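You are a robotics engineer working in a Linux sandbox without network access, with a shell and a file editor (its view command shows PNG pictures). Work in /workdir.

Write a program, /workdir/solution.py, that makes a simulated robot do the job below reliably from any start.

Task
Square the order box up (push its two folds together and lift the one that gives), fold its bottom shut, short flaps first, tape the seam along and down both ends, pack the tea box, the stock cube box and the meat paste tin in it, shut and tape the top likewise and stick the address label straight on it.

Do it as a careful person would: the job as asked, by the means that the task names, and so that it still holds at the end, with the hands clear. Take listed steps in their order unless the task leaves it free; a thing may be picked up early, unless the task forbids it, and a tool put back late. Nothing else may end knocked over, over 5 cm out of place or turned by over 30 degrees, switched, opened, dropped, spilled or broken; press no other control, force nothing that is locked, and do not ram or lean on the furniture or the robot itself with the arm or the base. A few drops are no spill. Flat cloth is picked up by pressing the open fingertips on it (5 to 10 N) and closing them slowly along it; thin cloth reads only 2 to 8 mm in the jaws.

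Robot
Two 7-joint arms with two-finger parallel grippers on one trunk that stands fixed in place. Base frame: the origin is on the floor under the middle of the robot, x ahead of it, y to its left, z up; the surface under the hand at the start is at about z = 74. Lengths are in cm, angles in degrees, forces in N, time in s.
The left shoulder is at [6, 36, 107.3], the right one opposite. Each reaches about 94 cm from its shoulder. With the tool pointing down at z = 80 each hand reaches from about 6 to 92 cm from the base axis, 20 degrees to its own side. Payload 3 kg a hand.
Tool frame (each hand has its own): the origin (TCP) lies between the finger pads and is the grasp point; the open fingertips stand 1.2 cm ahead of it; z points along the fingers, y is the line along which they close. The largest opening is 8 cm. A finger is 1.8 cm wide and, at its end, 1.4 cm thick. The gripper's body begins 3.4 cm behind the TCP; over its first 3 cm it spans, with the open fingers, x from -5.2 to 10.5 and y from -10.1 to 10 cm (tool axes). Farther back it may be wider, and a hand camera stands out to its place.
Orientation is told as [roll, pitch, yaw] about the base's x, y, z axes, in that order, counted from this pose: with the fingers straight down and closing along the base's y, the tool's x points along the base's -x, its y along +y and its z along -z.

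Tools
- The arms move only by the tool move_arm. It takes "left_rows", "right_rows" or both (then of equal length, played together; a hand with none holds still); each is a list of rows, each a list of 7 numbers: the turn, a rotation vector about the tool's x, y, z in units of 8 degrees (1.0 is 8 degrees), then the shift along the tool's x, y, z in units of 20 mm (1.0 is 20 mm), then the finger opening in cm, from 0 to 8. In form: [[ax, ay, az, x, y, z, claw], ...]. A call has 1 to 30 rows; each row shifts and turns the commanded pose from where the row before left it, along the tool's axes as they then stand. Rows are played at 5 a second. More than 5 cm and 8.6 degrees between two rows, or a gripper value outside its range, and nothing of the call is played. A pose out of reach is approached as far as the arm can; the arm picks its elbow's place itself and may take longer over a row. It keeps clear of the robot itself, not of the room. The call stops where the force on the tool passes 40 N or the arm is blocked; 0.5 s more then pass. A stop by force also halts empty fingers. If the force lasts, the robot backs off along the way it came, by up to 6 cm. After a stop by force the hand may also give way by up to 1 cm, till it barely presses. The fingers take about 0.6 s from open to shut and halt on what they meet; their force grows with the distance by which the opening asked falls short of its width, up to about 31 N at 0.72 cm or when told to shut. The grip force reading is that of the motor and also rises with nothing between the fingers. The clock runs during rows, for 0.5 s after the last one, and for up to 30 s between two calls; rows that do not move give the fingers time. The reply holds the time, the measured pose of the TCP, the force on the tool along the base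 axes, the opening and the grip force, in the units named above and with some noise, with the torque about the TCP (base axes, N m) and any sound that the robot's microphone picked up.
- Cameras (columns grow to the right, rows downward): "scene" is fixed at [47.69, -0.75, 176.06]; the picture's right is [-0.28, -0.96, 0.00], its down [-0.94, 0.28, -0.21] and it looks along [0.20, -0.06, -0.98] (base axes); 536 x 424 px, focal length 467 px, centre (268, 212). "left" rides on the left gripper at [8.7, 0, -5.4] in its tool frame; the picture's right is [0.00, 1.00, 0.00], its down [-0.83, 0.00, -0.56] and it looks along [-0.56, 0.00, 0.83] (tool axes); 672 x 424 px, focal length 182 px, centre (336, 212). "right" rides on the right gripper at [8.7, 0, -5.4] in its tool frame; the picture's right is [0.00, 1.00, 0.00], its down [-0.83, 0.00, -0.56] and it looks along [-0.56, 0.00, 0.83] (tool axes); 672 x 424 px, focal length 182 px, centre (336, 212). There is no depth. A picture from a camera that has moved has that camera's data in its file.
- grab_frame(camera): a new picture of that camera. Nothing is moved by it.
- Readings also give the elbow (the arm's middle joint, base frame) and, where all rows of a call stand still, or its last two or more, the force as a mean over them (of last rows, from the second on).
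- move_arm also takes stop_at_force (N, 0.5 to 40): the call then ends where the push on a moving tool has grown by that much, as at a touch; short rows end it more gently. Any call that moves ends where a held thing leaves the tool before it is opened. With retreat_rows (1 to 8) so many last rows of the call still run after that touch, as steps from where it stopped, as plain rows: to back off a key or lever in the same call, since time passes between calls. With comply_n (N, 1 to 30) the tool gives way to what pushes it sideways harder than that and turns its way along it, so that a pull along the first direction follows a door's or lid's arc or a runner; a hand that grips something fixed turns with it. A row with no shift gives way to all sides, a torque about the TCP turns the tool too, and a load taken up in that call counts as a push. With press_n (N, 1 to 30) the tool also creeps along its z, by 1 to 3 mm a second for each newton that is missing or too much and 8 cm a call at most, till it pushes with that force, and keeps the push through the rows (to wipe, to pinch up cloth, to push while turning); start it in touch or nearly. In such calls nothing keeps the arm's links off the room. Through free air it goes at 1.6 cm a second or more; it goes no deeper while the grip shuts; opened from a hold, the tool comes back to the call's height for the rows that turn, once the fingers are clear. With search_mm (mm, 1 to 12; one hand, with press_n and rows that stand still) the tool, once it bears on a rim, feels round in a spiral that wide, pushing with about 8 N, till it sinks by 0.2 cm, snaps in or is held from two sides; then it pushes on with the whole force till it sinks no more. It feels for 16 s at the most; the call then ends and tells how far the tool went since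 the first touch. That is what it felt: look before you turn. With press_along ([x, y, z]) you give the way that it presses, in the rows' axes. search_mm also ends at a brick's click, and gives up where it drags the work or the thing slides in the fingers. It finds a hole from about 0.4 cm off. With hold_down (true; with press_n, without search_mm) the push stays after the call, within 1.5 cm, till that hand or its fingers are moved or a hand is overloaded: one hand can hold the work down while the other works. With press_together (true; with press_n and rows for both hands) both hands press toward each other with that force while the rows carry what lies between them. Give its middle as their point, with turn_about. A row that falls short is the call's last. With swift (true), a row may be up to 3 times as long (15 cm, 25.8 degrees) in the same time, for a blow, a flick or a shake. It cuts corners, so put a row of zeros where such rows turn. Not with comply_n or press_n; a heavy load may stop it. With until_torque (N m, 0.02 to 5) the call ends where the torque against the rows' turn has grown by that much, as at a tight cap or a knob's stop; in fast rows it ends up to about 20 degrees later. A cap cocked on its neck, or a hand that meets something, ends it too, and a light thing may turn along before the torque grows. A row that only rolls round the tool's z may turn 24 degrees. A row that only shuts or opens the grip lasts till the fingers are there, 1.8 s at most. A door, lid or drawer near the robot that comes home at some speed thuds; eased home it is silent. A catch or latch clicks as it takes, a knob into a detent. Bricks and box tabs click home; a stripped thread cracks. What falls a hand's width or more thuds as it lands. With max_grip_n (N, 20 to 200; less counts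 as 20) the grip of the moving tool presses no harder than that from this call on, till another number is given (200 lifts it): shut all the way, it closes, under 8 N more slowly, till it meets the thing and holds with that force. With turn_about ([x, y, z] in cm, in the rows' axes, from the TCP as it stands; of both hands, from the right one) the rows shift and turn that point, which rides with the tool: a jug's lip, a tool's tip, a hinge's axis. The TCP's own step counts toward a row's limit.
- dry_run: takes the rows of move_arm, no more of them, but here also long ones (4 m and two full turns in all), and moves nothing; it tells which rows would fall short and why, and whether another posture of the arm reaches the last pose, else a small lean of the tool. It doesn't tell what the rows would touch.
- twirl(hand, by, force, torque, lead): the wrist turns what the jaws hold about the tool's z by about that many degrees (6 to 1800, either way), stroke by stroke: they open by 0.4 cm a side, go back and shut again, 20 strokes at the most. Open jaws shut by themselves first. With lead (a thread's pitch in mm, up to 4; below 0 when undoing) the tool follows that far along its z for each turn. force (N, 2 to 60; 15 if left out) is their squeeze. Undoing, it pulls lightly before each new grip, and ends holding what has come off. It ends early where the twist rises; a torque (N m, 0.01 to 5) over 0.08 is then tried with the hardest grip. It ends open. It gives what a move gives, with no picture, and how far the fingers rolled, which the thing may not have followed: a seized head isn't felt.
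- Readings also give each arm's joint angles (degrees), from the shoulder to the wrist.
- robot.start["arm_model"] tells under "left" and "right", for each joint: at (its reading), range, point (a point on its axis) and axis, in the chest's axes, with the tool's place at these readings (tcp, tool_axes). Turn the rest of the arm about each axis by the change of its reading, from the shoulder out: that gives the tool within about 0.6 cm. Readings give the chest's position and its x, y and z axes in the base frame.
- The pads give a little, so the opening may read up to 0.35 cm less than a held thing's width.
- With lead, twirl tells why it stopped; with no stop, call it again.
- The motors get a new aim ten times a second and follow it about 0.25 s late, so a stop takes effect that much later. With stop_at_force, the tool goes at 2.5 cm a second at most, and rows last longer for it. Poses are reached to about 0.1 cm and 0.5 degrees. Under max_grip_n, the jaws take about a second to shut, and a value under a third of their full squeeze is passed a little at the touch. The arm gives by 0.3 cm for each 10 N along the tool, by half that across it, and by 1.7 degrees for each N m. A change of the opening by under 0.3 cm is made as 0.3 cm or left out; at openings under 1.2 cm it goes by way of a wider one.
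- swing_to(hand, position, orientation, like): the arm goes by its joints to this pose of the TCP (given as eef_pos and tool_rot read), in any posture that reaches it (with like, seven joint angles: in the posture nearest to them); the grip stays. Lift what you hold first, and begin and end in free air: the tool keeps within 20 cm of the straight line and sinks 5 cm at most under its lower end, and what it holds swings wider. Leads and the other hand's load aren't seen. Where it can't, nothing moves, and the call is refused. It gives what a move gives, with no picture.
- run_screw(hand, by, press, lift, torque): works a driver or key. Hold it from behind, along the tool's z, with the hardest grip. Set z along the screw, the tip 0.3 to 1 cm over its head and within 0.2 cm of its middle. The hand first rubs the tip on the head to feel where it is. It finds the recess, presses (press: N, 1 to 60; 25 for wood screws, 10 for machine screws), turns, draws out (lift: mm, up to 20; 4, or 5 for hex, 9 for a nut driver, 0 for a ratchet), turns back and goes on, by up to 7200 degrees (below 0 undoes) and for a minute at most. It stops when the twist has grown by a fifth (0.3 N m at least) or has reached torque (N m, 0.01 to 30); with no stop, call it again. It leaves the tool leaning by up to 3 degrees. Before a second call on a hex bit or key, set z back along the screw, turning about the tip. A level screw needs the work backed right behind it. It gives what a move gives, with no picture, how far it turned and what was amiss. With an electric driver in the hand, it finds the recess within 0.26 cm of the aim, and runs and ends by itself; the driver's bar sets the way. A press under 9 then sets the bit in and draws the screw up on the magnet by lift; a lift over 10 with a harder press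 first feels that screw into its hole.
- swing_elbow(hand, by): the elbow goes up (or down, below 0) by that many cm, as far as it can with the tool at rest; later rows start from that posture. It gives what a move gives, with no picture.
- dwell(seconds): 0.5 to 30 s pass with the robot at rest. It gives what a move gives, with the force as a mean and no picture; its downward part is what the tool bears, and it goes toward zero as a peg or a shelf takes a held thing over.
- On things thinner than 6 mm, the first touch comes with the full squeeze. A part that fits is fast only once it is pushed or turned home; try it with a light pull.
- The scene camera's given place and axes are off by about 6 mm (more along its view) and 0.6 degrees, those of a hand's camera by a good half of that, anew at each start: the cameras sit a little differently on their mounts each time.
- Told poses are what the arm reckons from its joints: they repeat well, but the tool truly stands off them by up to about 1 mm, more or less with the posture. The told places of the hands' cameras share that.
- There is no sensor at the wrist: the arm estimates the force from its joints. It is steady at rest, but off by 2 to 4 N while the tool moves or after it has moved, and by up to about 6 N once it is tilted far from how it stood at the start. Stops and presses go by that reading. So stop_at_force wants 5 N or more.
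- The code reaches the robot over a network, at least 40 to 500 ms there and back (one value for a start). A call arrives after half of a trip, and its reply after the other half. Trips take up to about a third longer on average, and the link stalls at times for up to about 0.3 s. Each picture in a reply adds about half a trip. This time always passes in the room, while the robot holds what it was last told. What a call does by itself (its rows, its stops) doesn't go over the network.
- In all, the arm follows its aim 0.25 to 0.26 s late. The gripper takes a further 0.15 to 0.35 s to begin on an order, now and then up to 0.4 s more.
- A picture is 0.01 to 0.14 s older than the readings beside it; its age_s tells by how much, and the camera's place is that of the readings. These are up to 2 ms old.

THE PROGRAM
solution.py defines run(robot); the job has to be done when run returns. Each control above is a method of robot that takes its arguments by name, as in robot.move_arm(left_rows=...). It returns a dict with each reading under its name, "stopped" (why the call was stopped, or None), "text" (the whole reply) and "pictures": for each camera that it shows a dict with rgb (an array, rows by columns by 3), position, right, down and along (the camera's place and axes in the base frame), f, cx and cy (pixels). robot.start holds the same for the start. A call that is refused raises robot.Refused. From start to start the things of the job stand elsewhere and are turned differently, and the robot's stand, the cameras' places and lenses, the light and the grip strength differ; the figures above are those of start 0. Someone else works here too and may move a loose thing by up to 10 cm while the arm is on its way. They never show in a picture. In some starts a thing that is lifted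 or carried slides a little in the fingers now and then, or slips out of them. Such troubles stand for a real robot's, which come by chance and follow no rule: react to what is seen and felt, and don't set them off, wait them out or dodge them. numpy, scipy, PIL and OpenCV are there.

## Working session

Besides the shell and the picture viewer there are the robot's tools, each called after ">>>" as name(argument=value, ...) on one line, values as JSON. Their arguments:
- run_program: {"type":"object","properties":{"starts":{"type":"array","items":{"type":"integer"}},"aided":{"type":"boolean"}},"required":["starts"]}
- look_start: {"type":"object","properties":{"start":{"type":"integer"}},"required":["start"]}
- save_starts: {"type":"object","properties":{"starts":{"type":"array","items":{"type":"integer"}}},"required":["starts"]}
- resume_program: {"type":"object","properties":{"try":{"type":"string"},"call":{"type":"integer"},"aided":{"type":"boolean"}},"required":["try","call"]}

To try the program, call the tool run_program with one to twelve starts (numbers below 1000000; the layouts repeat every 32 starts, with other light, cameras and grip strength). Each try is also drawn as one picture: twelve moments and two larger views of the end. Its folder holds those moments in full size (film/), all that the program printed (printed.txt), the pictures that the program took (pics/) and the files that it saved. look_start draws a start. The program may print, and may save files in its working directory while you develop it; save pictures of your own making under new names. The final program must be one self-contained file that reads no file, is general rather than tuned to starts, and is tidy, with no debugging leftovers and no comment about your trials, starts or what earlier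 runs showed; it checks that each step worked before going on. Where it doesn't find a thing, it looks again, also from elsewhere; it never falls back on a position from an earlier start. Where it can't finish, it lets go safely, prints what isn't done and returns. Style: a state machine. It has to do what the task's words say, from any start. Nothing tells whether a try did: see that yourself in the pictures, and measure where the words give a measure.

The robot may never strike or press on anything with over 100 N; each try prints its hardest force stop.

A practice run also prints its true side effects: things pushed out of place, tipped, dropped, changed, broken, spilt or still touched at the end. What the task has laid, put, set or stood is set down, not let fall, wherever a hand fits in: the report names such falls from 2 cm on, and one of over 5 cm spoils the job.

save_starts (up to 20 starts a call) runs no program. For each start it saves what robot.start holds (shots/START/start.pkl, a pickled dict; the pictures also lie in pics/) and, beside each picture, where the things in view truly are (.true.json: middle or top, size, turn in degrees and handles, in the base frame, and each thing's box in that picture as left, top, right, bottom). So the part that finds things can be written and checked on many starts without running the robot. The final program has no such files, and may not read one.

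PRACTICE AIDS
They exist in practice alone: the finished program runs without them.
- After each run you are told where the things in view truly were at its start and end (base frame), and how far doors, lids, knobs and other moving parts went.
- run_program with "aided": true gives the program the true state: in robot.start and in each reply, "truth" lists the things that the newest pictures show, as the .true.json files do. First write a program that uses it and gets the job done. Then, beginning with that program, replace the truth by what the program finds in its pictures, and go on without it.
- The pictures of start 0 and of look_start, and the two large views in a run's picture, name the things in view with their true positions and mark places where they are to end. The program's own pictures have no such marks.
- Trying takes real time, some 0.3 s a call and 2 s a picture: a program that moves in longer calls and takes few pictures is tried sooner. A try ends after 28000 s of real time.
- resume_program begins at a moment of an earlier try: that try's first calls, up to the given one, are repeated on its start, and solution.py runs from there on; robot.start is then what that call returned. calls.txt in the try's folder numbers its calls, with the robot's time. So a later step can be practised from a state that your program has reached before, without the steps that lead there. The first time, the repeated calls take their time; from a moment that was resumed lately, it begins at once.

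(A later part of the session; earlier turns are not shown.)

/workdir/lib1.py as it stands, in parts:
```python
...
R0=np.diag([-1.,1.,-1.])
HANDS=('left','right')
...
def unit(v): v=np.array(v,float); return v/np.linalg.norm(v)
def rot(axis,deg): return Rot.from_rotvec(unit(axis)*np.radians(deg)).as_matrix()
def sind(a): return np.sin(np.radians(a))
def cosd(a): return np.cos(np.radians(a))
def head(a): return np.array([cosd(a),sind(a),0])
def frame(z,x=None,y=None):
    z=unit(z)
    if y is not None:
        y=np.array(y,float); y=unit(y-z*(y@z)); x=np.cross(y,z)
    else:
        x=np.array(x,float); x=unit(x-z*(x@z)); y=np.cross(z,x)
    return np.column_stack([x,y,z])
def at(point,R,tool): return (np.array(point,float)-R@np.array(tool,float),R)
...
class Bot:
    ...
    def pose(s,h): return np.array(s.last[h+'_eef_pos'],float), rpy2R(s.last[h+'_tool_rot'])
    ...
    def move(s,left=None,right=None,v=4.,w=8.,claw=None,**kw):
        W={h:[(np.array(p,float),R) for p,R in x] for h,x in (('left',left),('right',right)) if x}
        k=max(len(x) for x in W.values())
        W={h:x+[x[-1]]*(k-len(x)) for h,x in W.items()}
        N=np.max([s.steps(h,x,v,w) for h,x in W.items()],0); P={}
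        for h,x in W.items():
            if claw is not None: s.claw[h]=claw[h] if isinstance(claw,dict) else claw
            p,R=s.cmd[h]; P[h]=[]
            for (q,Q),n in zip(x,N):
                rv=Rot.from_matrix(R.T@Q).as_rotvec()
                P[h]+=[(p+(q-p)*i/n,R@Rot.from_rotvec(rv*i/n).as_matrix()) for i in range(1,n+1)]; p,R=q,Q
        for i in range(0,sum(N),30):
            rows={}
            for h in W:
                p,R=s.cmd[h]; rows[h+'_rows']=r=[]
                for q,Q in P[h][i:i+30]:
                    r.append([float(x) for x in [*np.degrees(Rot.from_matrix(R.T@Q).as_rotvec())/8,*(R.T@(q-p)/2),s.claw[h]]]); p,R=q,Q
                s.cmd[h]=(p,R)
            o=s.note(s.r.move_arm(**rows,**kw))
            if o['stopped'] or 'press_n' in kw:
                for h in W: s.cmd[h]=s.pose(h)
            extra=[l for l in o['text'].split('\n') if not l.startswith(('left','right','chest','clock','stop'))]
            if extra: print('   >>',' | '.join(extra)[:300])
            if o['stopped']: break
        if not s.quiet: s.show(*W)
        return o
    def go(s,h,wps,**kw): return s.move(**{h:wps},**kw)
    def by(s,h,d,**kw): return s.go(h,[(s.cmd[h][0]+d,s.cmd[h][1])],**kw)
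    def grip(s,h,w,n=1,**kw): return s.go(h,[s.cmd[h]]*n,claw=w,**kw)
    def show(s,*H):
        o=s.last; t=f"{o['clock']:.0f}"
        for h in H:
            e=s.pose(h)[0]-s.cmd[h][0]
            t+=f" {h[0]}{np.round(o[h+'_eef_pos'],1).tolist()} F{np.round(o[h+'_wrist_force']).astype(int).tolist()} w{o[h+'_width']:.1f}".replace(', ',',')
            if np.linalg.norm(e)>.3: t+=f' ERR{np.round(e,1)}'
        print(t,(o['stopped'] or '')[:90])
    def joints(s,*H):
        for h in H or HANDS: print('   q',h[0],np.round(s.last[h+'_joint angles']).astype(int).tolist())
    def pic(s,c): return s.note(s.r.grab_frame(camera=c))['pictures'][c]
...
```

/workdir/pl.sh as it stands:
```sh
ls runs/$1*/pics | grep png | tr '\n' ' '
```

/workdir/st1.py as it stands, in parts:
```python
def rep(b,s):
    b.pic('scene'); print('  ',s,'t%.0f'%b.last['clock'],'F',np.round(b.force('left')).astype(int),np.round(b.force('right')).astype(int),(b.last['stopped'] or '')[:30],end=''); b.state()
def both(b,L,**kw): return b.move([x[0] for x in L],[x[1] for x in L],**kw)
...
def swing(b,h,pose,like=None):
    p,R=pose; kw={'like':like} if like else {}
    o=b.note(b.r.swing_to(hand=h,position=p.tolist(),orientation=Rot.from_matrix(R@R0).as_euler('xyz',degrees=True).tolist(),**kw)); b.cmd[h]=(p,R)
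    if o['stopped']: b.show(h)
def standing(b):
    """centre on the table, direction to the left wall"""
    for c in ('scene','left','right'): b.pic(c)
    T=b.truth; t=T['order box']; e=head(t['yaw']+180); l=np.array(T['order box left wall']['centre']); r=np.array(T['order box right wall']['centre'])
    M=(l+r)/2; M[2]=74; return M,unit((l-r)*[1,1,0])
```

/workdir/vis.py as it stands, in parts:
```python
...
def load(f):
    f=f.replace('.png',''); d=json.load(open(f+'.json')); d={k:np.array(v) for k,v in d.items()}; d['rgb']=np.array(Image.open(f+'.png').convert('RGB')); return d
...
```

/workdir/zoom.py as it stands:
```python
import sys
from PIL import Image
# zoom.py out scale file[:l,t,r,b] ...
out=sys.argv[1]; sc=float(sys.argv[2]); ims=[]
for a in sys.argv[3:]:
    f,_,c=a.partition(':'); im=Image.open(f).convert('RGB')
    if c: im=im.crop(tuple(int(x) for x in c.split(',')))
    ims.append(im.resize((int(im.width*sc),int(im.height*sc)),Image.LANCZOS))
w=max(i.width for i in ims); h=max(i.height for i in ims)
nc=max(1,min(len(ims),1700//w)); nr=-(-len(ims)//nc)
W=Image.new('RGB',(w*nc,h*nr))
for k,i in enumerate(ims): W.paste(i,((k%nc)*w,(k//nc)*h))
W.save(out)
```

>>> resume_program(try="runs/019_start2", call=33, aided=true)

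```text
start 2: the program ran to its end; ended at 81 s after 23 calls; force stops 0; side effects: none; picture: runs/020_start2/film.png
truly, at the start (base frame, cm): order box middle [66.0, 3.9, 74.2], turned -78.0 degrees; tea box middle [62.3, 26.2, 76.0], turned -25.0 degrees; order box inside top [61.6, 3.0, 82.8], turned -78.0 degrees; stock cube box middle [71.2, -34.9, 75.4], turned -179.0 degrees; meat paste tin middle [55.9, -30.9, 75.9], turned -151.0 degrees; address label middle [80.3, 27.4, 81.5], turned -104.0 degrees; order box left wall middle [65.3, 7.3, 74.9], turned to 2.0 degrees (shut 90.0, open 0.0); order box left bottom flap middle [56.5, 5.5, 74.9], turned to 0.0 degrees (shut 90.0, open 0.0); order box left top flap middle [74.1, 9.1, 74.9], turned to 0.0 degrees (shut 90.0, open 0.0); order box back bottom flap middle [60.2, -14.7, 75.2], turned to 0.0 degrees (shut 90.0, open 0.0); order box right bottom flap middle [61.3, -18.0, 74.5], turned to -0.0 degrees (shut 90.0, open 0.0); label feeder middle [82.8, 26.7, 77.7], turned -104.0 degrees; order box back wall middle [69.4, -12.8, 75.2], turned to 178.0 degrees (shut 90.0, open 0.0); order box front bottom flap middle [56.8, 2.0, 74.2], turned to 0.0 degrees (shut 90.0, open 0.0); order box right wall middle [70.1, -16.2, 74.5], turned to 2.0 degrees (shut 90.0, open 0.0); order box front top flap middle [75.2, 5.7, 74.2], turned to 0.0 degrees (shut 90.0, open 0.0)
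truly, at the end (base frame, cm): order box middle [58.4, -10.0, 87.6], turned -91.0 degrees; tea box middle [62.3, 26.2, 76.0], turned -25.0 degrees; order box inside top [67.1, -10.1, 92.1], turned -91.0 degrees; stock cube box middle [71.2, -34.9, 75.4], turned -179.0 degrees; meat paste tin middle [55.9, -30.9, 75.9], turned -151.0 degrees; address label middle [80.3, 27.4, 81.5], turned -104.0 degrees; order box right bottom flap middle [67.1, -18.7, 94.1], turned to 65.3 degrees (shut 90.0, open 0.0); order box left bottom flap middle [67.1, -2.2, 94.1], turned to 65.7 degrees (shut 90.0, open 0.0); order box back bottom flap middle [75.8, -11.0, 97.0], turned to 0.0 degrees (shut 90.0, open 0.0); order box right wall middle [66.9, -22.7, 87.6], turned to 87.7 degrees (shut 90.0, open 0.0); order box left wall middle [67.3, 1.7, 87.6], turned to 87.7 degrees (shut 90.0, open 0.0); order box front bottom flap middle [58.4, -10.0, 97.0], turned to 0.0 degrees (shut 90.0, open 0.0); order box back wall middle [75.8, -11.0, 87.6], turned to 92.3 degrees (shut 90.0, open 0.0); order box left top flap middle [67.3, 1.7, 78.7], turned to 0.0 degrees (shut 90.0, open 0.0); order box right top flap middle [66.9, -22.7, 78.7], turned to -0.0 degrees (shut 90.0, open 0.0); order box front top flap middle [58.5, -10.0, 78.3], turned to 1.2 degrees (shut 90.0, open 0.0)
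truly, parts that move: order box left wall turns from 90 (shut) to 0 (open) degrees: 2 at the start, 2 to 90.6 on the way, 87.7 at the end; order box left bottom flap turns from 90 (shut) to 0 (open) degrees: 0 at the start, 0 to 127.3 on the way, 65.7 at the end; order box left top flap turns from 90 (shut) to 0 (open) degrees: 0 at the start, 0 to 0 on the way, 0 at the end; order box back bottom flap turns from 90 (shut) to 0 (open) degrees: 0 at the start, 0 to 0 on the way, 0 at the end; order box right bottom flap turns from 90 (shut) to 0 (open) degrees: -0 at the start, -0 to 126.9 on the way, 65.3 at the end; order box back wall turns from 90 (shut) to 0 (open) degrees: 178 at the start, 89.4 to 178 on the way, 92.3 at the end; order box front bottom flap turns from 90 (shut) to 0 (open) degrees: 0 at the start, 0 to 0 on the way, 0 at the end; order box right wall turns from 90 (shut) to 0 (open) degrees: 2 at the start, 2 to 90.6 on the way, 87.7 at the end
[ 67.25 -10.4   74.  ] [0.01229415 0.99992442 0.        ]
   q l [-4, 24, 30, 94, -1, 61, -6]
   q r [-14, 13, 18, 105, 9, 62, -28]
   beside t66 F [ 0 -1  0] [ 1 -1  2]     lw90  ([58.6, -10.3, 87.6], -91.0, 90)
   30 t68 F [-1  4  2] [ 3 -6  1]     lbf32 lw90 rbf30  ([58.7, -10.2, 87.6], -91.0, 90)
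   90 t70 F [2 3 5] [ 2 -4  6]     lbf86 lw90 rbf87  ([58.4, -10.2, 87.6], -91.0, 90)
   back t72 F [ 1 -1  0] [1 2 1]     lbf43 lw89 rbf43  ([58.6, -10.1, 87.6], -91.0, 90)
   110 t75 F [ 1 -1  5] [2 2 6]     lbf106 lw89 rbf106  ([58.1, -10.1, 87.6], -91.0, 90)
   130 t76 F [ 2 -5  4] [1 4 3]     ftf4 lbf127 lw88 rbf127  ([58.1, -10.1, 87.6], -91.0, 90)
   back t79 F [1 0 0] [ 2  1 -1]     lbf66 lw88 rbf65  ([58.4, -10.0, 87.6], -91.0, 90)
   up t80 F [ 0 -2  0] [ 3 -1 -1]     lbf66 lw88 rbf65  ([58.4, -10.0, 87.6], -91.0, 90)
```

```bash
cd /workdir; tail -6 runs/020_start2/calls.txt; grep -n "def gun" -A12 lib0.py | head -30; grep -h "red tape gun" runs/007_start2/printed.txt | head -3; cat > e.py <<'EOF'
def run(robot):
    b=Bot(robot); b.quiet=True
    M,e=standing(b); f=np.cross(e,Z); print(M,e)
    T=b.truth['order box']; P0=np.array(T['centre']); P0[2]=74+27.1-2
    b.go('left',[(np.array([55,25,115]),R0)])
    R=frame(-Z,y=-f)
    swing(b,'right',(P0+8*Z,R)); b.joints('right')
    b.go('right',[(P0,R)],claw=4,v=2); b.grip('right',0,2); rep(b,'pinch'); print(b.last['right_width'])
    M2=np.array([67,-6,74.]); tot=90+np.degrees(np.arctan2(e[0],e[1]))
    b.go('right',[(M+(M2-M)*k+rot(Z,tot*k)@(P0-M)+.0*Z,rot(Z,tot*k)@R) for k in np.linspace(0,1,16)[1:]],v=1.5); rep(b,'yawed')
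    b.grip('right',4,2); b.by('right',6*Z); rep(b,'free')
    M,e=standing(b); print(M,e)
    if e[0]<0: e=-e
    l=np.cross(Z,e); HL=18.6
    def F(a,r,gap=0,up=0):
        out=[]
        for s in (1,-1):
            o=s*l; R=rot(np.cross(Z,o),25)@frame(-Z,x=o)
            d=Z*cosd(a)-o*sind(a); n=o*cosd(a)+Z*sind(a)
            out.append(at(M+HL*Z+8.5*o+r*d+(.35+gap)*n+up*Z,R,[np.interp(a,[55,75],[-.9,.9]),0,1.2]))
        return out
    for h,p in zip(HANDS,F(0,6,3,6)): swing(b,h,p)
    b.joints()
    both(b,[F(0,6,2)],claw=5,v=2); rep(b,'beside')
    both(b,[F(a,6-a/40) for a in range(0,61,10)],v=1); rep(b,60)
    both(b,[F(a,6-a/40) for a in range(70,91,10)],v=1); rep(b,90)
    both(b,[F(96,3.75)],v=1); rep(b,96)
    both(b,[F(a,4) for a in range(80,19,-10)],v=1); rep(b,'back')
    both(b,[F(20,4,3,10)],v=3); rep(b,'up')
    swing(b,'right',(np.array([55,-45,105.]),R0))
    swing(b,'left',(M+30*Z-8*e,frame(-Z,x=-e))); b.grip('left',8)
    b.go('left',[at(M+(HL+.35)*Z-8*e,frame(-Z,x=-e),[0,0,1.2])],v=1); rep(b,'hold')
    b.by('left',-.3*Z); rep(b,'hold')
    b.pic('right'); print(b.truth['red tape gun'])
EOF
cat lib1.py st1.py e.py > solution.py
```

```text
51 78.8 s move_arm
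52 78.9 s grab_frame
53 80.3 s move_arm
54 80.4 s grab_frame
55 80.6 s grab_frame
56 80.7 s grab_frame
74:    def gun(s):
75-        t=s.truth['red tape gun']; p,R=s.pose('right')
76-        print('    gun',t['tilt'],'c',np.round(R.T@(np.array(t['centre'])-p),1),'h',np.round(R.T@(np.array(t['handles'][0])-p),1),'T',s.last['right_torque'],s.last['right_grasp_force'],np.round(s.last['right_joint angles']).astype(int))
77-Z=np.array([0,0,1.]); X=np.array([1.,0,0]); Y=np.array([0,1.,0])
```

>>> resume_program(try="runs/020_start2", call=53, aided=true)

```text
start 2: the program ran to its end; ended at 120 s after 38 calls; force stops 5, the hardest at 55 N; side effects: order box back bottom is still touched; picture: runs/021_start2/film.png
truly, at the start (base frame, cm): order box middle [66.0, 3.9, 74.2], turned -78.0 degrees; tea box middle [62.3, 26.2, 76.0], turned -25.0 degrees; order box inside top [61.6, 3.0, 82.8], turned -78.0 degrees; stock cube box middle [71.2, -34.9, 75.4], turned -179.0 degrees; meat paste tin middle [55.9, -30.9, 75.9], turned -151.0 degrees; address label middle [80.3, 27.4, 81.5], turned -104.0 degrees; order box left wall middle [65.3, 7.3, 74.9], turned to 2.0 degrees (shut 90.0, open 0.0); order box left bottom flap middle [56.5, 5.5, 74.9], turned to 0.0 degrees (shut 90.0, open 0.0); order box left top flap middle [74.1, 9.1, 74.9], turned to 0.0 degrees (shut 90.0, open 0.0); order box back bottom flap middle [60.2, -14.7, 75.2], turned to 0.0 degrees (shut 90.0, open 0.0); order box right bottom flap middle [61.3, -18.0, 74.5], turned to -0.0 degrees (shut 90.0, open 0.0); label feeder middle [82.8, 26.7, 77.7], turned -104.0 degrees; order box back wall middle [69.4, -12.8, 75.2], turned to 178.0 degrees (shut 90.0,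 open 0.0); order box front bottom flap middle [56.8, 2.0, 74.2], turned to 0.0 degrees (shut 90.0, open 0.0); order box right wall middle [70.1, -16.2, 74.5], turned to 2.0 degrees (shut 90.0, open 0.0); order box front top flap middle [75.2, 5.7, 74.2], turned to 0.0 degrees (shut 90.0, open 0.0)
truly, at the end (base frame, cm): order box middle [62.3, -18.2, 87.6], turned 9.0 degrees; tea box middle [62.3, 26.2, 76.0], turned -25.0 degrees; order box inside top [60.9, -9.7, 92.1], turned 9.0 degrees; stock cube box middle [71.2, -34.9, 75.4], turned -179.0 degrees; meat paste tin middle [55.9, -30.9, 75.9], turned -151.0 degrees; address label middle [80.3, 27.4, 81.5], turned -104.0 degrees; order box back bottom flap middle [60.0, -1.1, 97.0], turned to 1.5 degrees (shut 90.0, open 0.0); order box left bottom flap middle [53.1, -11.1, 94.1], turned to 65.6 degrees (shut 90.0, open 0.0); order box right bottom flap middle [69.3, -8.2, 94.1], turned to 65.2 degrees (shut 90.0, open 0.0); order box front bottom flap middle [62.3, -18.1, 97.0], turned to 1.4 degrees (shut 90.0, open 0.0); order box back wall middle [60.0, -1.0, 87.6], turned to 91.8 degrees (shut 90.0, open 0.0); order box left wall middle [49.2, -11.6, 87.6], turned to 88.2 degrees (shut 90.0, open 0.0); order box right wall middle [73.2, -7.6, 87.6], turned to 88.2 degrees (shut 90.0, open 0.0); order box back top flap middle [60.0, -1.1, 78.3], turned to 0.3 degrees (shut 90.0, open 0.0); order box left top flap middle [49.2, -11.6, 78.7], turned to 0.0 degrees (shut 90.0, open 0.0); order box front top flap middle [62.3, -18.2, 78.3], turned to 1.0 degrees (shut 90.0, open 0.0)
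truly, parts that move: order box left wall turns from 90 (shut) to 0 (open) degrees: 2 at the start, 2 to 90 on the way, 88.2 at the end; order box left bottom flap turns from 90 (shut) to 0 (open) degrees: 0 at the start, 0 to 127.3 on the way, 65.6 at the end; order box left top flap turns from 90 (shut) to 0 (open) degrees: 0 at the start, 0 to 0 on the way, 0 at the end; order box back bottom flap turns from 90 (shut) to 0 (open) degrees: 0 at the start, 0 to 5.4 on the way, 1.5 at the end; order box right bottom flap turns from 90 (shut) to 0 (open) degrees: -0 at the start, -0 to 126.9 on the way, 65.2 at the end; order box back wall turns from 90 (shut) to 0 (open) degrees: 178 at the start, 90 to 178 on the way, 91.8 at the end; order box front bottom flap turns from 90 (shut) to 0 (open) degrees: 0 at the start, -0.1 to 5.5 on the way, 1.4 at the end; order box right wall turns from 90 (shut) to 0 (open) degrees: 2 at the start, 2 to 90 on the way, 88.2 at the end
[ 67.1 -10.5  74. ] [0.01639124 0.99986565 0.        ]
   q r [12, 6, 15, 111, -2, 63, -62]
   pinch t88 F [0 0 0] [ 1 -2  0]     lbf66 lw88 rbf65  ([58.4, -10.0, 87.6], -91.0, 90)
0.31
   yawed t92 F [0 0 0] [-1 -2  1]     lbf66 lw88 rbf65  ([66.6, -14.7, 87.7], 0.0, 90)
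   free t94 F [ 0 -1  0] [ 2 -2  0]     lbf66 lw88 rbf65  ([66.6, -14.7, 87.6], 0.0, 90)
[67. -6. 74.] [-1.  0.  0.]
   q l [-37, 41, 71, 100, -20, 54, -55]
   q r [22, 14, -14, 106, 33, 61, -97]
   beside t102 F [0 0 0] [0 0 2]     lbf66 lw88 rbf65  ([66.6, -14.7, 87.6], 0.0, 90)
   60 t104 F [0 2 0] [ 2 -3  3] stopped in row 8 (right hand):    bbf5 fbf6 lbf66 lw90 rbf65  ([66.8, -14.8, 87.6], 0.0, 90)
   90 t105 F [1 2 0] [ 2 -4  2] stopped in row 4 (right hand):    bbf5 fbf5 lbf66 lw90 rbf65  ([66.7, -14.9, 87.6], 0.0, 90)
   96 t107 F [2 3 0] [ 1 -5  2] stopped in row 4 (right hand):    bbf5 fbf6 lbf66 lw90 rbf65  ([66.8, -14.9, 87.6], 0.0, 90)
   back t108 F [1 4 0] [ 2 -6  1] stopped in row 4 (right hand):    bbf5 fbf5 lbf66 lw90 rbf65  ([66.8, -14.9, 87.6], 0.0, 90)
   up t110 F [ 0  0 -1] [ 2 -1  1]     lbf66 lw89 rbf65  ([66.5, -14.8, 87.6], 0.0, 90)
   hold t119 F [1 0 4] [3 0 2] stopped in row 6 (left hand):     lbf66 lw88 rbf65  ([62.4, -18.2, 87.6], 9.0, 90)
   hold t120 F [2 0 8] [2 0 2]     lbf66 lw88 rbf65  ([62.3, -18.2, 87.6], 9.0, 90)
{'name': 'red tape gun', 'centre': [70.3, -52.6, 76.9], 'size': [30.7, 12.5, 5.8], 'yaw': 16.0, 'tilt': 0, 'foot_top_z': [74.0, 79.8], 'handles': [[61.8, -56.9, 76.9]]}
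```

```bash
cd /workdir; cat > e.py <<'EOF'
def run(robot):
    b=Bot(robot); b.quiet=True
    M,e=standing(b); f=np.cross(e,Z); print(M,e)
    HS=18.25
    def S(a,r,gap=0,up=0):
        out=[]
        for s in (1,-1):
            o=s*e; R=rot(np.cross(Z,o),np.interp(a,[100,130],[12,0]))@frame(-Z,x=-f*cosd(28)+o*sind(28))
            ty=-np.sign(R[:,1]@o)
            d=Z*cosd(a)-o*sind(a); n=o*cosd(a)+Z*sind(a)
            w=np.interp(a,[70,100],[5.4,4.0]); x=np.interp(a,[70,100],[0,.9])
            out.append(at(M+HS*Z+12*o+r*d+(.35+gap)*n+up*Z-2*f,R,[x,ty*w,1.2]))
        return out
    for h,p in zip(HANDS,S(0,6,2,7)): swing(b,h,p)
    both(b,[S(0,6,2)],claw=8,v=2)
    fold=[S(a,6-a/90) for a in range(0,91,10)]+[S(100,4.8),S(110,4.5),S(120,4.2),S(128,4)]
    back=[S(a,4.5) for a in range(120,39,-10)]
    both(b,fold,v=1); rep(b,128)
    robot.dwell(seconds=30); robot.dwell(seconds=30); rep(b,'held')
    both(b,back,v=1); rep(b,'back')
    both(b,fold[5:],v=1); rep(b,128)
    for a in (135,142,150,158,165):
        both(b,[S(a,3.8)],v=.3,stop_at_force=12); rep(b,a)
        if b.last['stopped']: break
    both(b,back,v=1); rep(b,'back')
    robot.dwell(seconds=30); rep(b,'later')
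EOF
cat lib1.py st1.py e.py > solution.py
```

```text
(no output)
```

>>> resume_program(try="runs/019_start2", call=33, aided=true)

```text
start 2: the program ran to its end; ended at 177 s after 29 calls; force stops 0; side effects: none; picture: runs/022_start2/film.png
truly, at the start (base frame, cm): order box middle [66.0, 3.9, 74.2], turned -78.0 degrees; tea box middle [62.3, 26.2, 76.0], turned -25.0 degrees; order box inside top [61.6, 3.0, 82.8], turned -78.0 degrees; stock cube box middle [71.2, -34.9, 75.4], turned -179.0 degrees; meat paste tin middle [55.9, -30.9, 75.9], turned -151.0 degrees; address label middle [80.3, 27.4, 81.5], turned -104.0 degrees; order box left wall middle [65.3, 7.3, 74.9], turned to 2.0 degrees (shut 90.0, open 0.0); order box left bottom flap middle [56.5, 5.5, 74.9], turned to 0.0 degrees (shut 90.0, open 0.0); order box left top flap middle [74.1, 9.1, 74.9], turned to 0.0 degrees (shut 90.0, open 0.0); order box back bottom flap middle [60.2, -14.7, 75.2], turned to 0.0 degrees (shut 90.0, open 0.0); order box right bottom flap middle [61.3, -18.0, 74.5], turned to -0.0 degrees (shut 90.0, open 0.0); label feeder middle [82.8, 26.7, 77.7], turned -104.0 degrees; order box back wall middle [69.4, -12.8, 75.2], turned to 178.0 degrees (shut 90.0, open 0.0); order box front bottom flap middle [56.8, 2.0, 74.2], turned to 0.0 degrees (shut 90.0, open 0.0); order box right wall middle [70.1, -16.2, 74.5], turned to 2.0 degrees (shut 90.0, open 0.0); order box front top flap middle [75.2, 5.7, 74.2], turned to 0.0 degrees (shut 90.0, open 0.0)
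truly, at the end (base frame, cm): order box middle [58.7, -9.9, 87.6], turned -91.0 degrees; tea box middle [62.3, 26.2, 76.0], turned -25.0 degrees; order box inside top [67.4, -10.2, 92.1], turned -91.0 degrees; stock cube box middle [71.2, -34.9, 75.4], turned -179.0 degrees; meat paste tin middle [55.9, -30.9, 75.9], turned -151.0 degrees; address label middle [80.3, 27.4, 81.5], turned -104.0 degrees; order box right bottom flap middle [67.3, -18.4, 91.7], turned to 97.8 degrees (shut 90.0, open 0.0); order box left bottom flap middle [67.4, -2.6, 91.8], turned to 97.3 degrees (shut 90.0, open 0.0); order box left wall middle [67.7, 1.7, 87.6], turned to 87.7 degrees (shut 90.0, open 0.0); order box right wall middle [67.1, -22.7, 87.6], turned to 87.7 degrees (shut 90.0, open 0.0); order box back bottom flap middle [76.0, -11.0, 97.0], turned to 0.0 degrees (shut 90.0, open 0.0); order box front bottom flap middle [58.7, -9.9, 97.0], turned to 0.0 degrees (shut 90.0, open 0.0); order box left top flap middle [67.7, 1.7, 78.7], turned to 0.0 degrees (shut 90.0, open 0.0); order box right top flap middle [67.0, -22.7, 78.7], turned to -0.0 degrees (shut 90.0, open 0.0); order box back wall middle [76.0, -11.0, 87.6], turned to 92.3 degrees (shut 90.0, open 0.0); order box back top flap middle [76.0, -11.0, 78.3], turned to 0.7 degrees (shut 90.0, open 0.0)
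truly, parts that move: order box left wall turns from 90 (shut) to 0 (open) degrees: 2 at the start, 2 to 90 on the way, 87.7 at the end; order box left bottom flap turns from 90 (shut) to 0 (open) degrees: 0 at the start, 0 to 155.8 on the way, 97.3 at the end; order box left top flap turns from 90 (shut) to 0 (open) degrees: 0 at the start, 0 to 0 on the way, 0 at the end; order box back bottom flap turns from 90 (shut) to 0 (open) degrees: 0 at the start, 0 to 0 on the way, 0 at the end; order box right bottom flap turns from 90 (shut) to 0 (open) degrees: -0 at the start, -0 to 158.5 on the way, 97.8 at the end; order box back wall turns from 90 (shut) to 0 (open) degrees: 178 at the start, 90 to 178 on the way, 92.3 at the end; order box front bottom flap turns from 90 (shut) to 0 (open) degrees: 0 at the start, 0 to 0 on the way, 0 at the end; order box right wall turns from 90 (shut) to 0 (open) degrees: 2 at the start, 2 to 90 on the way, 87.7 at the end
[ 67.25 -10.4   74.  ] [0.01229415 0.99992442 0.        ]
   128 t70 F [ 1 -5  3] [0 4 4]     lbf120 lw89 rbf119  ([58.7, -10.2, 87.6], -91.0, 90)
   held t70 F [ 1 -5  3] [0 4 4]     lbf120 lw89 rbf120  ([58.7, -10.2, 87.6], -91.0, 90)
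   back t134 F [ 2 -2 -1] [1 1 0]     lbf72 lw88 rbf72  ([58.6, -10.0, 87.6], -91.0, 90)
   128 t137 F [ 0 -4  2] [-1  4  4]     lbf122 lw88 rbf122  ([58.6, -9.9, 87.6], -90.0, 90)
   135 t138 F [ 0 -5  2] [-1  5  4]     lbf128 lw87 rbf128  ([58.6, -9.9, 87.6], -90.0, 90)
   142 t139 F [-1 -5  2] [0 6 4]     lbf134 lw87 rbf134  ([58.7, -9.9, 87.6], -90.0, 90)
   150 t140 F [ 1 -4  3] [1 4 4]     lbf142 lw87 rbf143  ([58.7, -9.9, 87.6], -90.0, 90)
   158 t141 F [ 1 -4  2] [0 3 3]     lbf150 lw87 rbf152  ([58.6, -9.9, 87.6], -90.0, 90)
   165 t142 F [ 0 -4  1] [0 4 2]     lbf156 lw87 rbf158  ([58.6, -9.8, 87.6], -90.0, 90)
   back t146 F [ 1 -1  0] [2 0 1]     lbf97 lw88 rbf98  ([58.7, -9.9, 87.6], -91.0, 90)
   later t146 F [ 1 -1  0] [2 0 1]     lbf97 lw88 rbf98  ([58.7, -9.9, 87.6], -91.0, 90)
```

```bash
cd /workdir; tail -5 runs/022_start2/calls.txt; ls runs/022_start2; cat > e.py <<'EOF'
def run(robot):
    b=Bot(robot); b.quiet=True
    b.move([(b.cmd['left'][0]+12*Z,b.cmd['left'][1])],[(b.cmd['right'][0]+12*Z,b.cmd['right'][1])])
    M,e=standing(b); f=np.cross(e,Z); print(M,e)
    T=b.truth['order box']; P0=np.array(T['centre']); P0[2]=74+27.1-2
    b.go('left',[(np.array([55,25,115]),R0)])
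    R=frame(-Z,y=-f)
    swing(b,'right',(P0+8*Z,R))
    b.go('right',[(P0,R)],claw=4,v=2); b.grip('right',0,2)
    M2=np.array([67,-6,74.]); tot=90+np.degrees(np.arctan2(e[0],e[1]))
    b.go('right',[(M+(M2-M)*k+rot(Z,tot*k)@(P0-M)+.0*Z,rot(Z,tot*k)@R) for k in np.linspace(0,1,16)[1:]],v=1.5)
    b.grip('right',4,2); b.by('right',6*Z); rep(b,'free')
    M,e=standing(b); print(M,e)
    if e[0]<0: e=-e
    l=np.cross(Z,e); HL=18.6
    def F(a,r,gap=0,up=0):
        out=[]
        for s in (1,-1):
            o=s*l; R=rot(np.cross(Z,o),25)@frame(-Z,x=o)
            d=Z*cosd(a)-o*sind(a); n=o*cosd(a)+Z*sind(a)
            out.append(at(M+HL*Z+8.5*o+r*d+(.35+gap)*n+up*Z,R,[np.interp(a,[55,75],[-.9,.9]),0,1.2]))
        return out
    for h,p in zip(HANDS,F(0,6,3,6)): swing(b,h,p)
    b.joints()
    both(b,[F(0,6,2)],claw=5,v=2)
    both(b,[F(a,6-a/40) for a in range(0,61,10)],v=1,stop_at_force=15); rep(b,60)
    both(b,[F(a,6-a/40) for a in range(70,91,10)],v=1); rep(b,90)
    both(b,[F(98,3.75)],v=1); rep(b,98)
    both(b,[F(a,4) for a in range(80,19,-10)],v=1); rep(b,'back')
    both(b,[F(20,4,3,10)],v=3); rep(b,'up')
    swing(b,'right',(np.array([55,-45,105.]),R0))
    swing(b,'left',(M+30*Z-8*e,frame(-Z,x=-e))); b.grip('left',8)
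    b.go('left',[at(M+(HL+.35)*Z-8*e,frame(-Z,x=-e),[0,0,1.2])],v=1); rep(b,'hold')
    b.by('left',-.3*Z); rep(b,'hold')
    b.pic('right'); t=b.truth['red tape gun']; g=unit((np.array(t['centre'])-t['handles'][0])*[1,1,0]); print(t,g)
EOF
cat lib1.py st1.py e.py > solution.py; grep -n "handles" runs/00[5-7]*/*.py | head
```

```text
58 142.6 s grab_frame
59 145.8 s move_arm
60 145.9 s grab_frame
61 176.6 s dwell
62 176.7 s grab_frame
calls.txt
film
film.png
pics
printed.txt
solution.py
```

```bash
cd /workdir; python3 - <<'EOF'
s=open('e.py').read()
s=s[:s.index("    b.pic('right'); t=b.truth['red tape gun']")]
s+='''    b.pic('right'); t=b.truth['red tape gun']; g=head(t['yaw']); G=np.array(t['handles'][0])+4.5*g; RG=frame(-Z,x=-g)
    b.go('right',[(G+10*Z,RG)],claw=6); b.go('right',[(G,RG)],v=2); b.grip('right',0,2); b.by('right',25*Z,v=2.5); b.show('right')
    RV=frame(l,x=Z)
    b.go('right',[at(M+15*e-25*l+28*Z,RV,[-19.2,-3.3,0])],v=2.5,w=6); b.joints(); b.show('right')
    b.go('right',[at(M+16*e+24*Z,RV,[-19.2,-3.3,0])],v=2.5,w=6); b.joints(); b.show('right'); rep(b,'ready'); b.pic('left'); b.pic('right')
'''
open('e.py','w').write(s)
EOF
cat lib1.py st1.py e.py > solution.py
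```

```text
(no output)
```

>>> resume_program(try="runs/022_start2", call=59, aided=true)

```text
start 2: the program ran to its end; ended at 202 s after 45 calls; force stops 0; side effects: order box back bottom is still touched; order box front bottom is still touched; order gun is still touched; picture: runs/023_start2/film.png
truly, at the start (base frame, cm): order box middle [66.0, 3.9, 74.2], turned -78.0 degrees; tea box middle [62.3, 26.2, 76.0], turned -25.0 degrees; order box inside top [61.6, 3.0, 82.8], turned -78.0 degrees; stock cube box middle [71.2, -34.9, 75.4], turned -179.0 degrees; meat paste tin middle [55.9, -30.9, 75.9], turned -151.0 degrees; address label middle [80.3, 27.4, 81.5], turned -104.0 degrees; order box left wall middle [65.3, 7.3, 74.9], turned to 2.0 degrees (shut 90.0, open 0.0); order box left bottom flap middle [56.5, 5.5, 74.9], turned to 0.0 degrees (shut 90.0, open 0.0); order box left top flap middle [74.1, 9.1, 74.9], turned to 0.0 degrees (shut 90.0, open 0.0); order box back bottom flap middle [60.2, -14.7, 75.2], turned to 0.0 degrees (shut 90.0, open 0.0); order box right bottom flap middle [61.3, -18.0, 74.5], turned to -0.0 degrees (shut 90.0, open 0.0); label feeder middle [82.8, 26.7, 77.7], turned -104.0 degrees; order box back wall middle [69.4, -12.8, 75.2], turned to 178.0 degrees (shut 90.0, open 0.0); order box front bottom flap middle [56.8, 2.0, 74.2], turned to 0.0 degrees (shut 90.0, open 0.0); order box right wall middle [70.1, -16.2, 74.5], turned to 2.0 degrees (shut 90.0, open 0.0); order box front top flap middle [75.2, 5.7, 74.2], turned to 0.0 degrees (shut 90.0, open 0.0)
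truly, at the end (base frame, cm): order box middle [66.6, -14.7, 87.6], turned 0.0 degrees; tea box middle [62.3, 26.2, 76.0], turned -25.0 degrees; order box inside top [66.6, -6.0, 92.1], turned 0.0 degrees; stock cube box middle [71.2, -34.9, 75.4], turned -179.0 degrees; meat paste tin middle [55.9, -30.9, 75.9], turned -151.0 degrees; address label middle [80.3, 27.4, 81.5], turned -104.0 degrees; order box left bottom flap middle [59.1, -6.2, 92.3], turned to 89.6 degrees (shut 90.0, open 0.0); red tape gun middle [72.4, -35.2, 84.6], turned -7.0 degrees; order box left wall middle [54.8, -6.0, 87.6], turned to 87.7 degrees (shut 90.0, open 0.0); order box front bottom flap middle [66.6, -10.4, 93.1], turned to 85.1 degrees (shut 90.0, open 0.0); order box back bottom flap middle [67.3, -1.6, 93.0], turned to 86.1 degrees (shut 90.0, open 0.0); order box back wall middle [67.3, 2.7, 87.6], turned to 92.3 degrees (shut 90.0, open 0.0); order box left top flap middle [54.8, -6.0, 78.7], turned to 0.0 degrees (shut 90.0, open 0.0); order box front top flap middle [66.6, -14.6, 78.3], turned to 1.0 degrees (shut 90.0, open 0.0); order box right wall middle [79.1, -6.0, 87.6], turned to 87.7 degrees (shut 90.0, open 0.0); order box right top flap middle [79.1, -6.0, 78.7], turned to -0.0 degrees (shut 90.0, open 0.0)
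truly, parts that move: order box left wall turns from 90 (shut) to 0 (open) degrees: 2 at the start, 2 to 90 on the way, 87.7 at the end; order box left bottom flap turns from 90 (shut) to 0 (open) degrees: 0 at the start, 0 to 155.8 on the way, 89.6 at the end; order box left top flap turns from 90 (shut) to 0 (open) degrees: 0 at the start, 0 to 0 on the way, 0 at the end; order box back bottom flap turns from 90 (shut) to 0 (open) degrees: 0 at the start, 0 to 90.1 on the way, 86.1 at the end; order box right bottom flap turns from 90 (shut) to 0 (open) degrees: -0 at the start, -0 to 158.5 on the way, 89.6 at the end; order box back wall turns from 90 (shut) to 0 (open) degrees: 178 at the start, 90 to 178 on the way, 92.3 at the end; order box front bottom flap turns from 90 (shut) to 0 (open) degrees: 0 at the start, -0.1 to 90.1 on the way, 85.1 at the end; order box right wall turns from 90 (shut) to 0 (open) degrees: 2 at the start, 2 to 90 on the way, 87.7 at the end
[ 67.4 -10.5  74. ] [0.02458273 0.9996978  0.        ]
   free t160 F [1 0 1] [ 2 -1  1]     lbf92 lw88 rbf92  ([66.7, -14.7, 87.6], 0.0, 90)
[67. -6. 74.] [-1.  0.  0.]
   q l [-37, 41, 71, 100, -20, 54, -56]
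   q r [23, 14, -14, 106, 33, 61, -97]
   60 t170 F [5 2 7] [ 3 -2  9]     bbf57 fbf57 lbf89 lw88 rbf89  ([66.6, -14.7, 87.6], 0.0, 90)
   90 t172 F [3 4 7] [ 2 -4 10]     bbf83 fbf83 lbf90 lw88 rbf90  ([66.7, -14.7, 87.6], 0.0, 90)
   98 t173 F [2 3 8] [ 5 -4 12]     bbf90 fbf90 lbf90 lw88 rbf90  ([66.7, -14.7, 87.6], 0.0, 90)
   back t176 F [ 0 -2 -1] [2 0 1]     bbf45 fbf45 lbf89 lw88 rbf89  ([66.6, -14.7, 87.6], 0.0, 90)
   up t177 F [ 2 -1  0] [ 2  0 -1]     bbf45 fbf45 lbf89 lw88 rbf89  ([66.6, -14.7, 87.6], 0.0, 90)
   hold t187 F [ 1 -1 11] [ 0 -1 -1]     bbf82 fbf81 lbf90 lw88 rbf90  ([66.6, -14.7, 87.6], 0.0, 90)
   hold t188 F [-1  0 12] [ 0 -1 -1]     bbf85 fbf84 lbf90 lw88 rbf90  ([66.6, -14.7, 87.6], 0.0, 90)
196 r[66.1,-55.7,101.8] F[0,0,-5] w2.2 
   q l [27, 30, 13, 96, -8, 54, 43]
   q r [-20, 59, 13, 24, 11, 123, 5]
198 r[72.4,-47.4,108.2] F[2,1,-4] w2.2 ERR[-12.9 -16.4 -13. ] 
   q l [27, 30, 13, 96, -8, 54, 43]
   q r [-14, 41, 9, 90, 18, 75, -3]
201 r[67.6,-36.4,86.1] F[2,0,-2] w2.2 ERR[-18.7 -30.4 -31.1] 
   ready t201 F [ 1 -1 10] [ 2  0 -2]     bbf86 fbf85 lbf90 lw88 rbf90  ([66.6, -14.7, 87.6], 0.0, 90)
```

```bash
cd /workdir; tail -12 runs/023_start2/calls.txt; cat > kin.py <<'EOF'
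import pickle,numpy as np
from scipy.spatial.transform import Rotation as Rot
from scipy.optimize import least_squares
exec(open('/workdir/lib1.py').read())
S=pickle.load(open('/workdir/shots/2/start.pkl','rb'))
class Arm:
    def __init__(s,h):
        m=S['arm_model'][h]; s.at=np.array(m['at']); s.lo,s.hi=np.array(m['range']).T; s.pt=np.array(m['point'])+[0,0,107.3]; s.ax=np.array(m['axis']); s.ax/=np.linalg.norm(s.ax,axis=1)[:,None]
        s.tcp=np.array(m['tcp'])+[0,0,107.3]; s.R=R0.copy(); s.h=h
    def fk(s,q,jac=False):
        R=np.eye(3); t=np.zeros(3); P=[]; A=[]
        for i in range(7):
            P.append(R@s.pt[i]+t); A.append(R@s.ax[i])
            Q=Rot.from_rotvec(s.ax[i]*np.radians(q[i]-s.at[i])).as_matrix()
            t=t+R@(s.pt[i]-Q@s.pt[i]); R=R@Q
        p=R@s.tcp+t; P=np.array(P); A=np.array(A)
        if jac: return p,R@s.R,np.vstack([np.cross(A,p-P).T,20*A.T]),P
        return p,R@s.R
    def ik(s,pose,q,n=60,null=.15):
        q=np.array(q,float); mid=(s.lo+s.hi)/2; half=(s.hi-s.lo)/2
        for i in range(n):
            p,R,J,P=s.fk(q,True); e=np.r_[pose[0]-p,20*Rot.from_matrix(pose[1]@R.T).as_rotvec()]
            Ji=J.T@np.linalg.inv(J@J.T+.5*np.eye(6)); x=(q-mid)/half
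            d=Ji@e+(np.eye(7)-Ji@J)@(-null*x**5)*(i<n-8)
            d*=min(1,.25/np.abs(d).max()); q=np.clip(q+np.degrees(d),s.lo,s.hi)
        return q,np.linalg.norm(e)
    def margin(s,q): return np.minimum(q-s.lo,s.hi-q).min()
ARM={h:Arm(h) for h in HANDS}
def track(h,poses,q):
    out=[]
    for P in poses:
        q,e=ARM[h].ik(P,q,30); out.append((q.round().astype(int).tolist(),round(e,1)))
    return out
if __name__=='__main__':
    print(ARM['right'].fk([-20, 59, 13, 24, 11, 123, 5])[0])
    for Mx,My,yaw in ((67,-6,0),(67,-6,-15),(62,-6,0),(67,-14,-10),(72,-10,-20)):
        M=np.array([Mx,My,74.]); e=head(yaw); l=np.cross(Z,e); print(Mx,My,yaw)
        G=lambda x,z,t: at(M+x*e+z*Z,rot(l,-t)@frame(l,x=Z),[-19.2,-3.3,0])
        path=[G(15,22,0),G(13.6,12.5,0),G(12,20,0),G(0,20,0),G(-12,20,0),G(-13.6,18,30),G(-13.6,15,60),G(-13.6,12,70),G(-13.6,12,35)]
        for r in track('right',path,[-12,44,9,94,83,89,42])[1::2]: print('   ',r)
EOF
python3 kin.py
```

```text
93 187.7 s move_arm
94 187.8 s grab_frame
95 187.9 s grab_frame
96 189.8 s move_arm
97 191.4 s move_arm
98 193.2 s move_arm
99 195.8 s move_arm
100 198.5 s move_arm
101 201.4 s move_arm
102 201.5 s grab_frame
103 201.6 s grab_frame
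104 201.8 s grab_frame
[ 72.35784652 -47.4859741  108.89268918]
67 -6 0
    ([1, 62, 14, 51, 81, 78, 68], np.float64(0.0))
    ([-8, 27, 21, 98, 88, 76, 56], np.float64(0.0))
    ([-11, -8, 25, 145, 103, 83, 12], np.float64(0.0))
    ([-9, 4, 27, 159, 107, 83, -54], np.float64(0.0))
67 -6 -15
    ([-6, 47, 18, 76, 91, 64, 56], np.float64(0.0))
    ([-14, 20, 29, 108, 101, 62, 49], np.float64(0.0))
    ([-9, -12, 36, 147, 126, 67, 8], np.float64(0.0))
    ([-7, 6, 43, 157, 139, 73, -61], np.float64(0.0))
62 -6 0
    ([-2, 48, 16, 74, 84, 76, 59], np.float64(0.0))
    ([-10, 19, 23, 109, 91, 76, 52], np.float64(0.0))
    ([-8, -17, 25, 154, 106, 85, 12], np.float64(0.0))
    ([-5, -2, 27, 167, 111, 85, -56], np.float64(0.0))
67 -14 -10
    ([-9, 49, 14, 71, 86, 76, 60], np.float64(0.0))
    ([-16, 20, 21, 107, 93, 75, 53], np.float64(0.0))
    ([-14, -15, 24, 152, 108, 82, 12], np.float64(0.0))
    ([-11, -1, 27, 165, 115, 83, -56], np.float64(0.0))
72 -10 -20
    ([-7, 53, 17, 66, 90, 63, 60], np.float64(0.0))
    ([-15, 25, 28, 101, 99, 59, 51], np.float64(0.0))
    ([-14, -6, 37, 141, 125, 64, 7], np.float64(0.0))
    ([-14, 11, 44, 151, 137, 69, -62], np.float64(0.0))
```

```bash
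cd /workdir; python3 - <<'EOF'
s=open('lib1.py').read()
s=s.replace("""            extra=[l""","""            if any(np.linalg.norm(s.pose(h)[0]-s.cmd[h][0])>2.5 for h in W):
                s.show(*W); s.joints(*W); raise RuntimeError('short: '+o['text'][:600])
            extra=[l""")
open('lib1.py','w').write(s)
EOF
cat > e.py <<'EOF'
def run(robot):
    b=Bot(robot); b.quiet=True; b.claw['right']=0; b.claw['left']=8
    M=np.array([66.95,-6,74.]); e=X; l=Y
    G=lambda x,z,t=0: at(M+x*e+z*Z,rot(l,-t)@frame(l,x=Z),[-19.2,-3.3,0])
    b.by('left',-.5*Z)
    b.go('right',[(np.array([62,-36,114]),frame(l,x=Z))],v=2.5,w=6); b.joints('right')
    p=G(15.5,14); b.go('right',[(p[0]-22*l,p[1]),p,G(15,12.5)],v=2.5); b.joints('right'); rep(b,'far')
    b.go('right',[G(13.6,12.5)],v=.5); rep(b,'touch')
    b.go('right',[G(13.1,12.5)],v=.5); rep(b,'press'); b.pic('right')
    b.go('right',[G(13.1,18.5)],v=.5); rep(b,'up'); b.pic('right')
    b.go('right',[G(12.35+.75*cosd(a),18.85+.75*sind(a)) for a in (0,30,60,90)]+[G(8,19.6)],v=.5); rep(b,'top'); b.pic('right'); b.pic('left')
    b.go('right',[G(3,19.6)],v=.5); rep(b,'top'); b.pic('right'); b.pic('left')
    print([t for n,t in b.truth.items() if 'tape' in n])
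EOF
cat lib1.py st1.py e.py > solution.py
```

```text
(no output)
```

>>> resume_program(try="runs/023_start2", call=99, aided=true)

```text
start 2: the program ran to its end; ended at 220 s after 20 calls; force stops 0; side effects: order box back bottom is still touched; order box front bottom is still touched; order gun is still touched; picture: runs/024_start2/film.png
truly, at the start (base frame, cm): order box middle [66.0, 3.9, 74.2], turned -78.0 degrees; tea box middle [62.3, 26.2, 76.0], turned -25.0 degrees; order box inside top [61.6, 3.0, 82.8], turned -78.0 degrees; stock cube box middle [71.2, -34.9, 75.4], turned -179.0 degrees; meat paste tin middle [55.9, -30.9, 75.9], turned -151.0 degrees; address label middle [80.3, 27.4, 81.5], turned -104.0 degrees; order box left wall middle [65.3, 7.3, 74.9], turned to 2.0 degrees (shut 90.0, open 0.0); order box left bottom flap middle [56.5, 5.5, 74.9], turned to 0.0 degrees (shut 90.0, open 0.0); order box left top flap middle [74.1, 9.1, 74.9], turned to 0.0 degrees (shut 90.0, open 0.0); order box back bottom flap middle [60.2, -14.7, 75.2], turned to 0.0 degrees (shut 90.0, open 0.0); order box right bottom flap middle [61.3, -18.0, 74.5], turned to -0.0 degrees (shut 90.0, open 0.0); label feeder middle [82.8, 26.7, 77.7], turned -104.0 degrees; order box back wall middle [69.4, -12.8, 75.2], turned to 178.0 degrees (shut 90.0, open 0.0); order box front bottom flap middle [56.8, 2.0, 74.2], turned to 0.0 degrees (shut 90.0, open 0.0); order box right wall middle [70.1, -16.2, 74.5], turned to 2.0 degrees (shut 90.0, open 0.0); order box front top flap middle [75.2, 5.7, 74.2], turned to 0.0 degrees (shut 90.0, open 0.0)
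truly, at the end (base frame, cm): order box middle [66.6, -14.6, 87.6], turned 0.0 degrees; tea box middle [62.3, 26.2, 76.0], turned -25.0 degrees; order box inside top [66.6, -6.0, 92.1], turned 0.0 degrees; stock cube box middle [71.2, -34.9, 75.4], turned -179.0 degrees; meat paste tin middle [55.9, -30.9, 75.9], turned -151.0 degrees; address label middle [80.3, 27.4, 81.5], turned -104.0 degrees; order box left bottom flap middle [59.1, -6.1, 92.3], turned to 89.8 degrees (shut 90.0, open 0.0); red tape gun middle [74.9, -5.9, 108.3], turned 28.0 degrees; order box left wall middle [54.8, -5.9, 87.6], turned to 87.7 degrees (shut 90.0, open 0.0); order box front bottom flap middle [66.6, -10.3, 92.7], turned to 89.8 degrees (shut 90.0, open 0.0); order box back bottom flap middle [67.3, -1.6, 92.7], turned to 90.1 degrees (shut 90.0, open 0.0); order box back wall middle [67.3, 2.7, 87.6], turned to 92.3 degrees (shut 90.0, open 0.0); order box left top flap middle [54.8, -5.9, 78.7], turned to 0.0 degrees (shut 90.0, open 0.0); order box right wall middle [79.1, -6.0, 87.6], turned to 87.7 degrees (shut 90.0, open 0.0); order box leaflet middle [96.0, -4.7, 87.3], turned -92.0 degrees; label feeder middle [82.8, 26.7, 77.7], turned -104.0 degrees
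truly, parts that move: order box left wall turns from 90 (shut) to 0 (open) degrees: 2 at the start, 2 to 87.7 on the way, 87.7 at the end; order box left bottom flap turns from 90 (shut) to 0 (open) degrees: 0 at the start, 0 to 97.3 on the way, 89.8 at the end; order box left top flap turns from 90 (shut) to 0 (open) degrees: 0 at the start, 0 to 0 on the way, 0 at the end; order box back bottom flap turns from 90 (shut) to 0 (open) degrees: 0 at the start, 0 to 90.1 on the way, 90.1 at the end; order box right bottom flap turns from 90 (shut) to 0 (open) degrees: -0 at the start, -0 to 97.8 on the way, 89.8 at the end; order box back wall turns from 90 (shut) to 0 (open) degrees: 178 at the start, 92.3 to 178 on the way, 92.3 at the end; order box front bottom flap turns from 90 (shut) to 0 (open) degrees: 0 at the start, -0.1 to 90.1 on the way, 89.8 at the end; order box right wall turns from 90 (shut) to 0 (open) degrees: 2 at the start, 2 to 87.7 on the way, 87.7 at the end
   q r [-37, 18, 16, 109, 74, 106, 52]
   q r [-10, 75, 51, 42, 45, 69, 77]
   far t207 F [ 0 -2 13] [ 6  1 -3]     bbf90 fbf90 lbf90 lw88 rbf90  ([66.6, -14.7, 87.6], 0.0, 90)
   touch t209 F [-2  0 13] [ 7  2 -3]     bbf90 fbf90 lbf90 lw88 rbf90  ([66.6, -14.7, 87.6], 0.0, 90)
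   press t210 F [-2  0 12] [ 9  3 -3]     bbf90 fbf90 lbf90 lw88 rbf90  ([66.6, -14.7, 87.6], 0.0, 90)
   up t213 F [ 0 -1 13] [ 5  2 -3]     bbf90 fbf90 lbf90 lw88 rbf90  ([66.6, -14.7, 87.6], 0.0, 90)
   top t217 F [ 0 -1 13] [ 6  2 -1]     bbf90 fbf90 lbf90 lw88 rbf90  ([66.6, -14.7, 87.6], 0.0, 90)
   top t220 F [ 0 -1 12] [ 8  2 -1]     bbf90 fbf90 lbf90 lw88 rbf90  ([66.6, -14.6, 87.6], 0.0, 90)
[{'name': 'red tape gun', 'centre': [74.9, -5.9, 108.3], 'size': [30.7, 12.5, 5.8], 'yaw': 28.0, 'tilt': 90, 'foot_top_z': [92.9, 123.8], 'handles': [[73.1, -6.0, 117.7]]}]
```

```bash
cd /workdir; bash pl.sh 024; ls runs/024_start2/film; python3 zoom.py v/a.png 1.2 $(ls runs/024_start2/pics/*_right.png | tail -4) $(ls runs/024_start2/pics/*_left.png | tail -1) runs/024_start2/film/11*.png
```

```text
128_scene.png 130_scene.png 132_scene.png 133_right.png 135_scene.png 136_right.png 138_scene.png 139_right.png 140_left.png 142_scene.png 143_right.png 144_left.png 00_143s.png
01_151s.png
02_160s.png
03_180s.png
04_190s.png
05_202s.png
06_208s.png
07_209s.png
08_210s.png
09_217s.png
10_220s.png
11_220s.png
```

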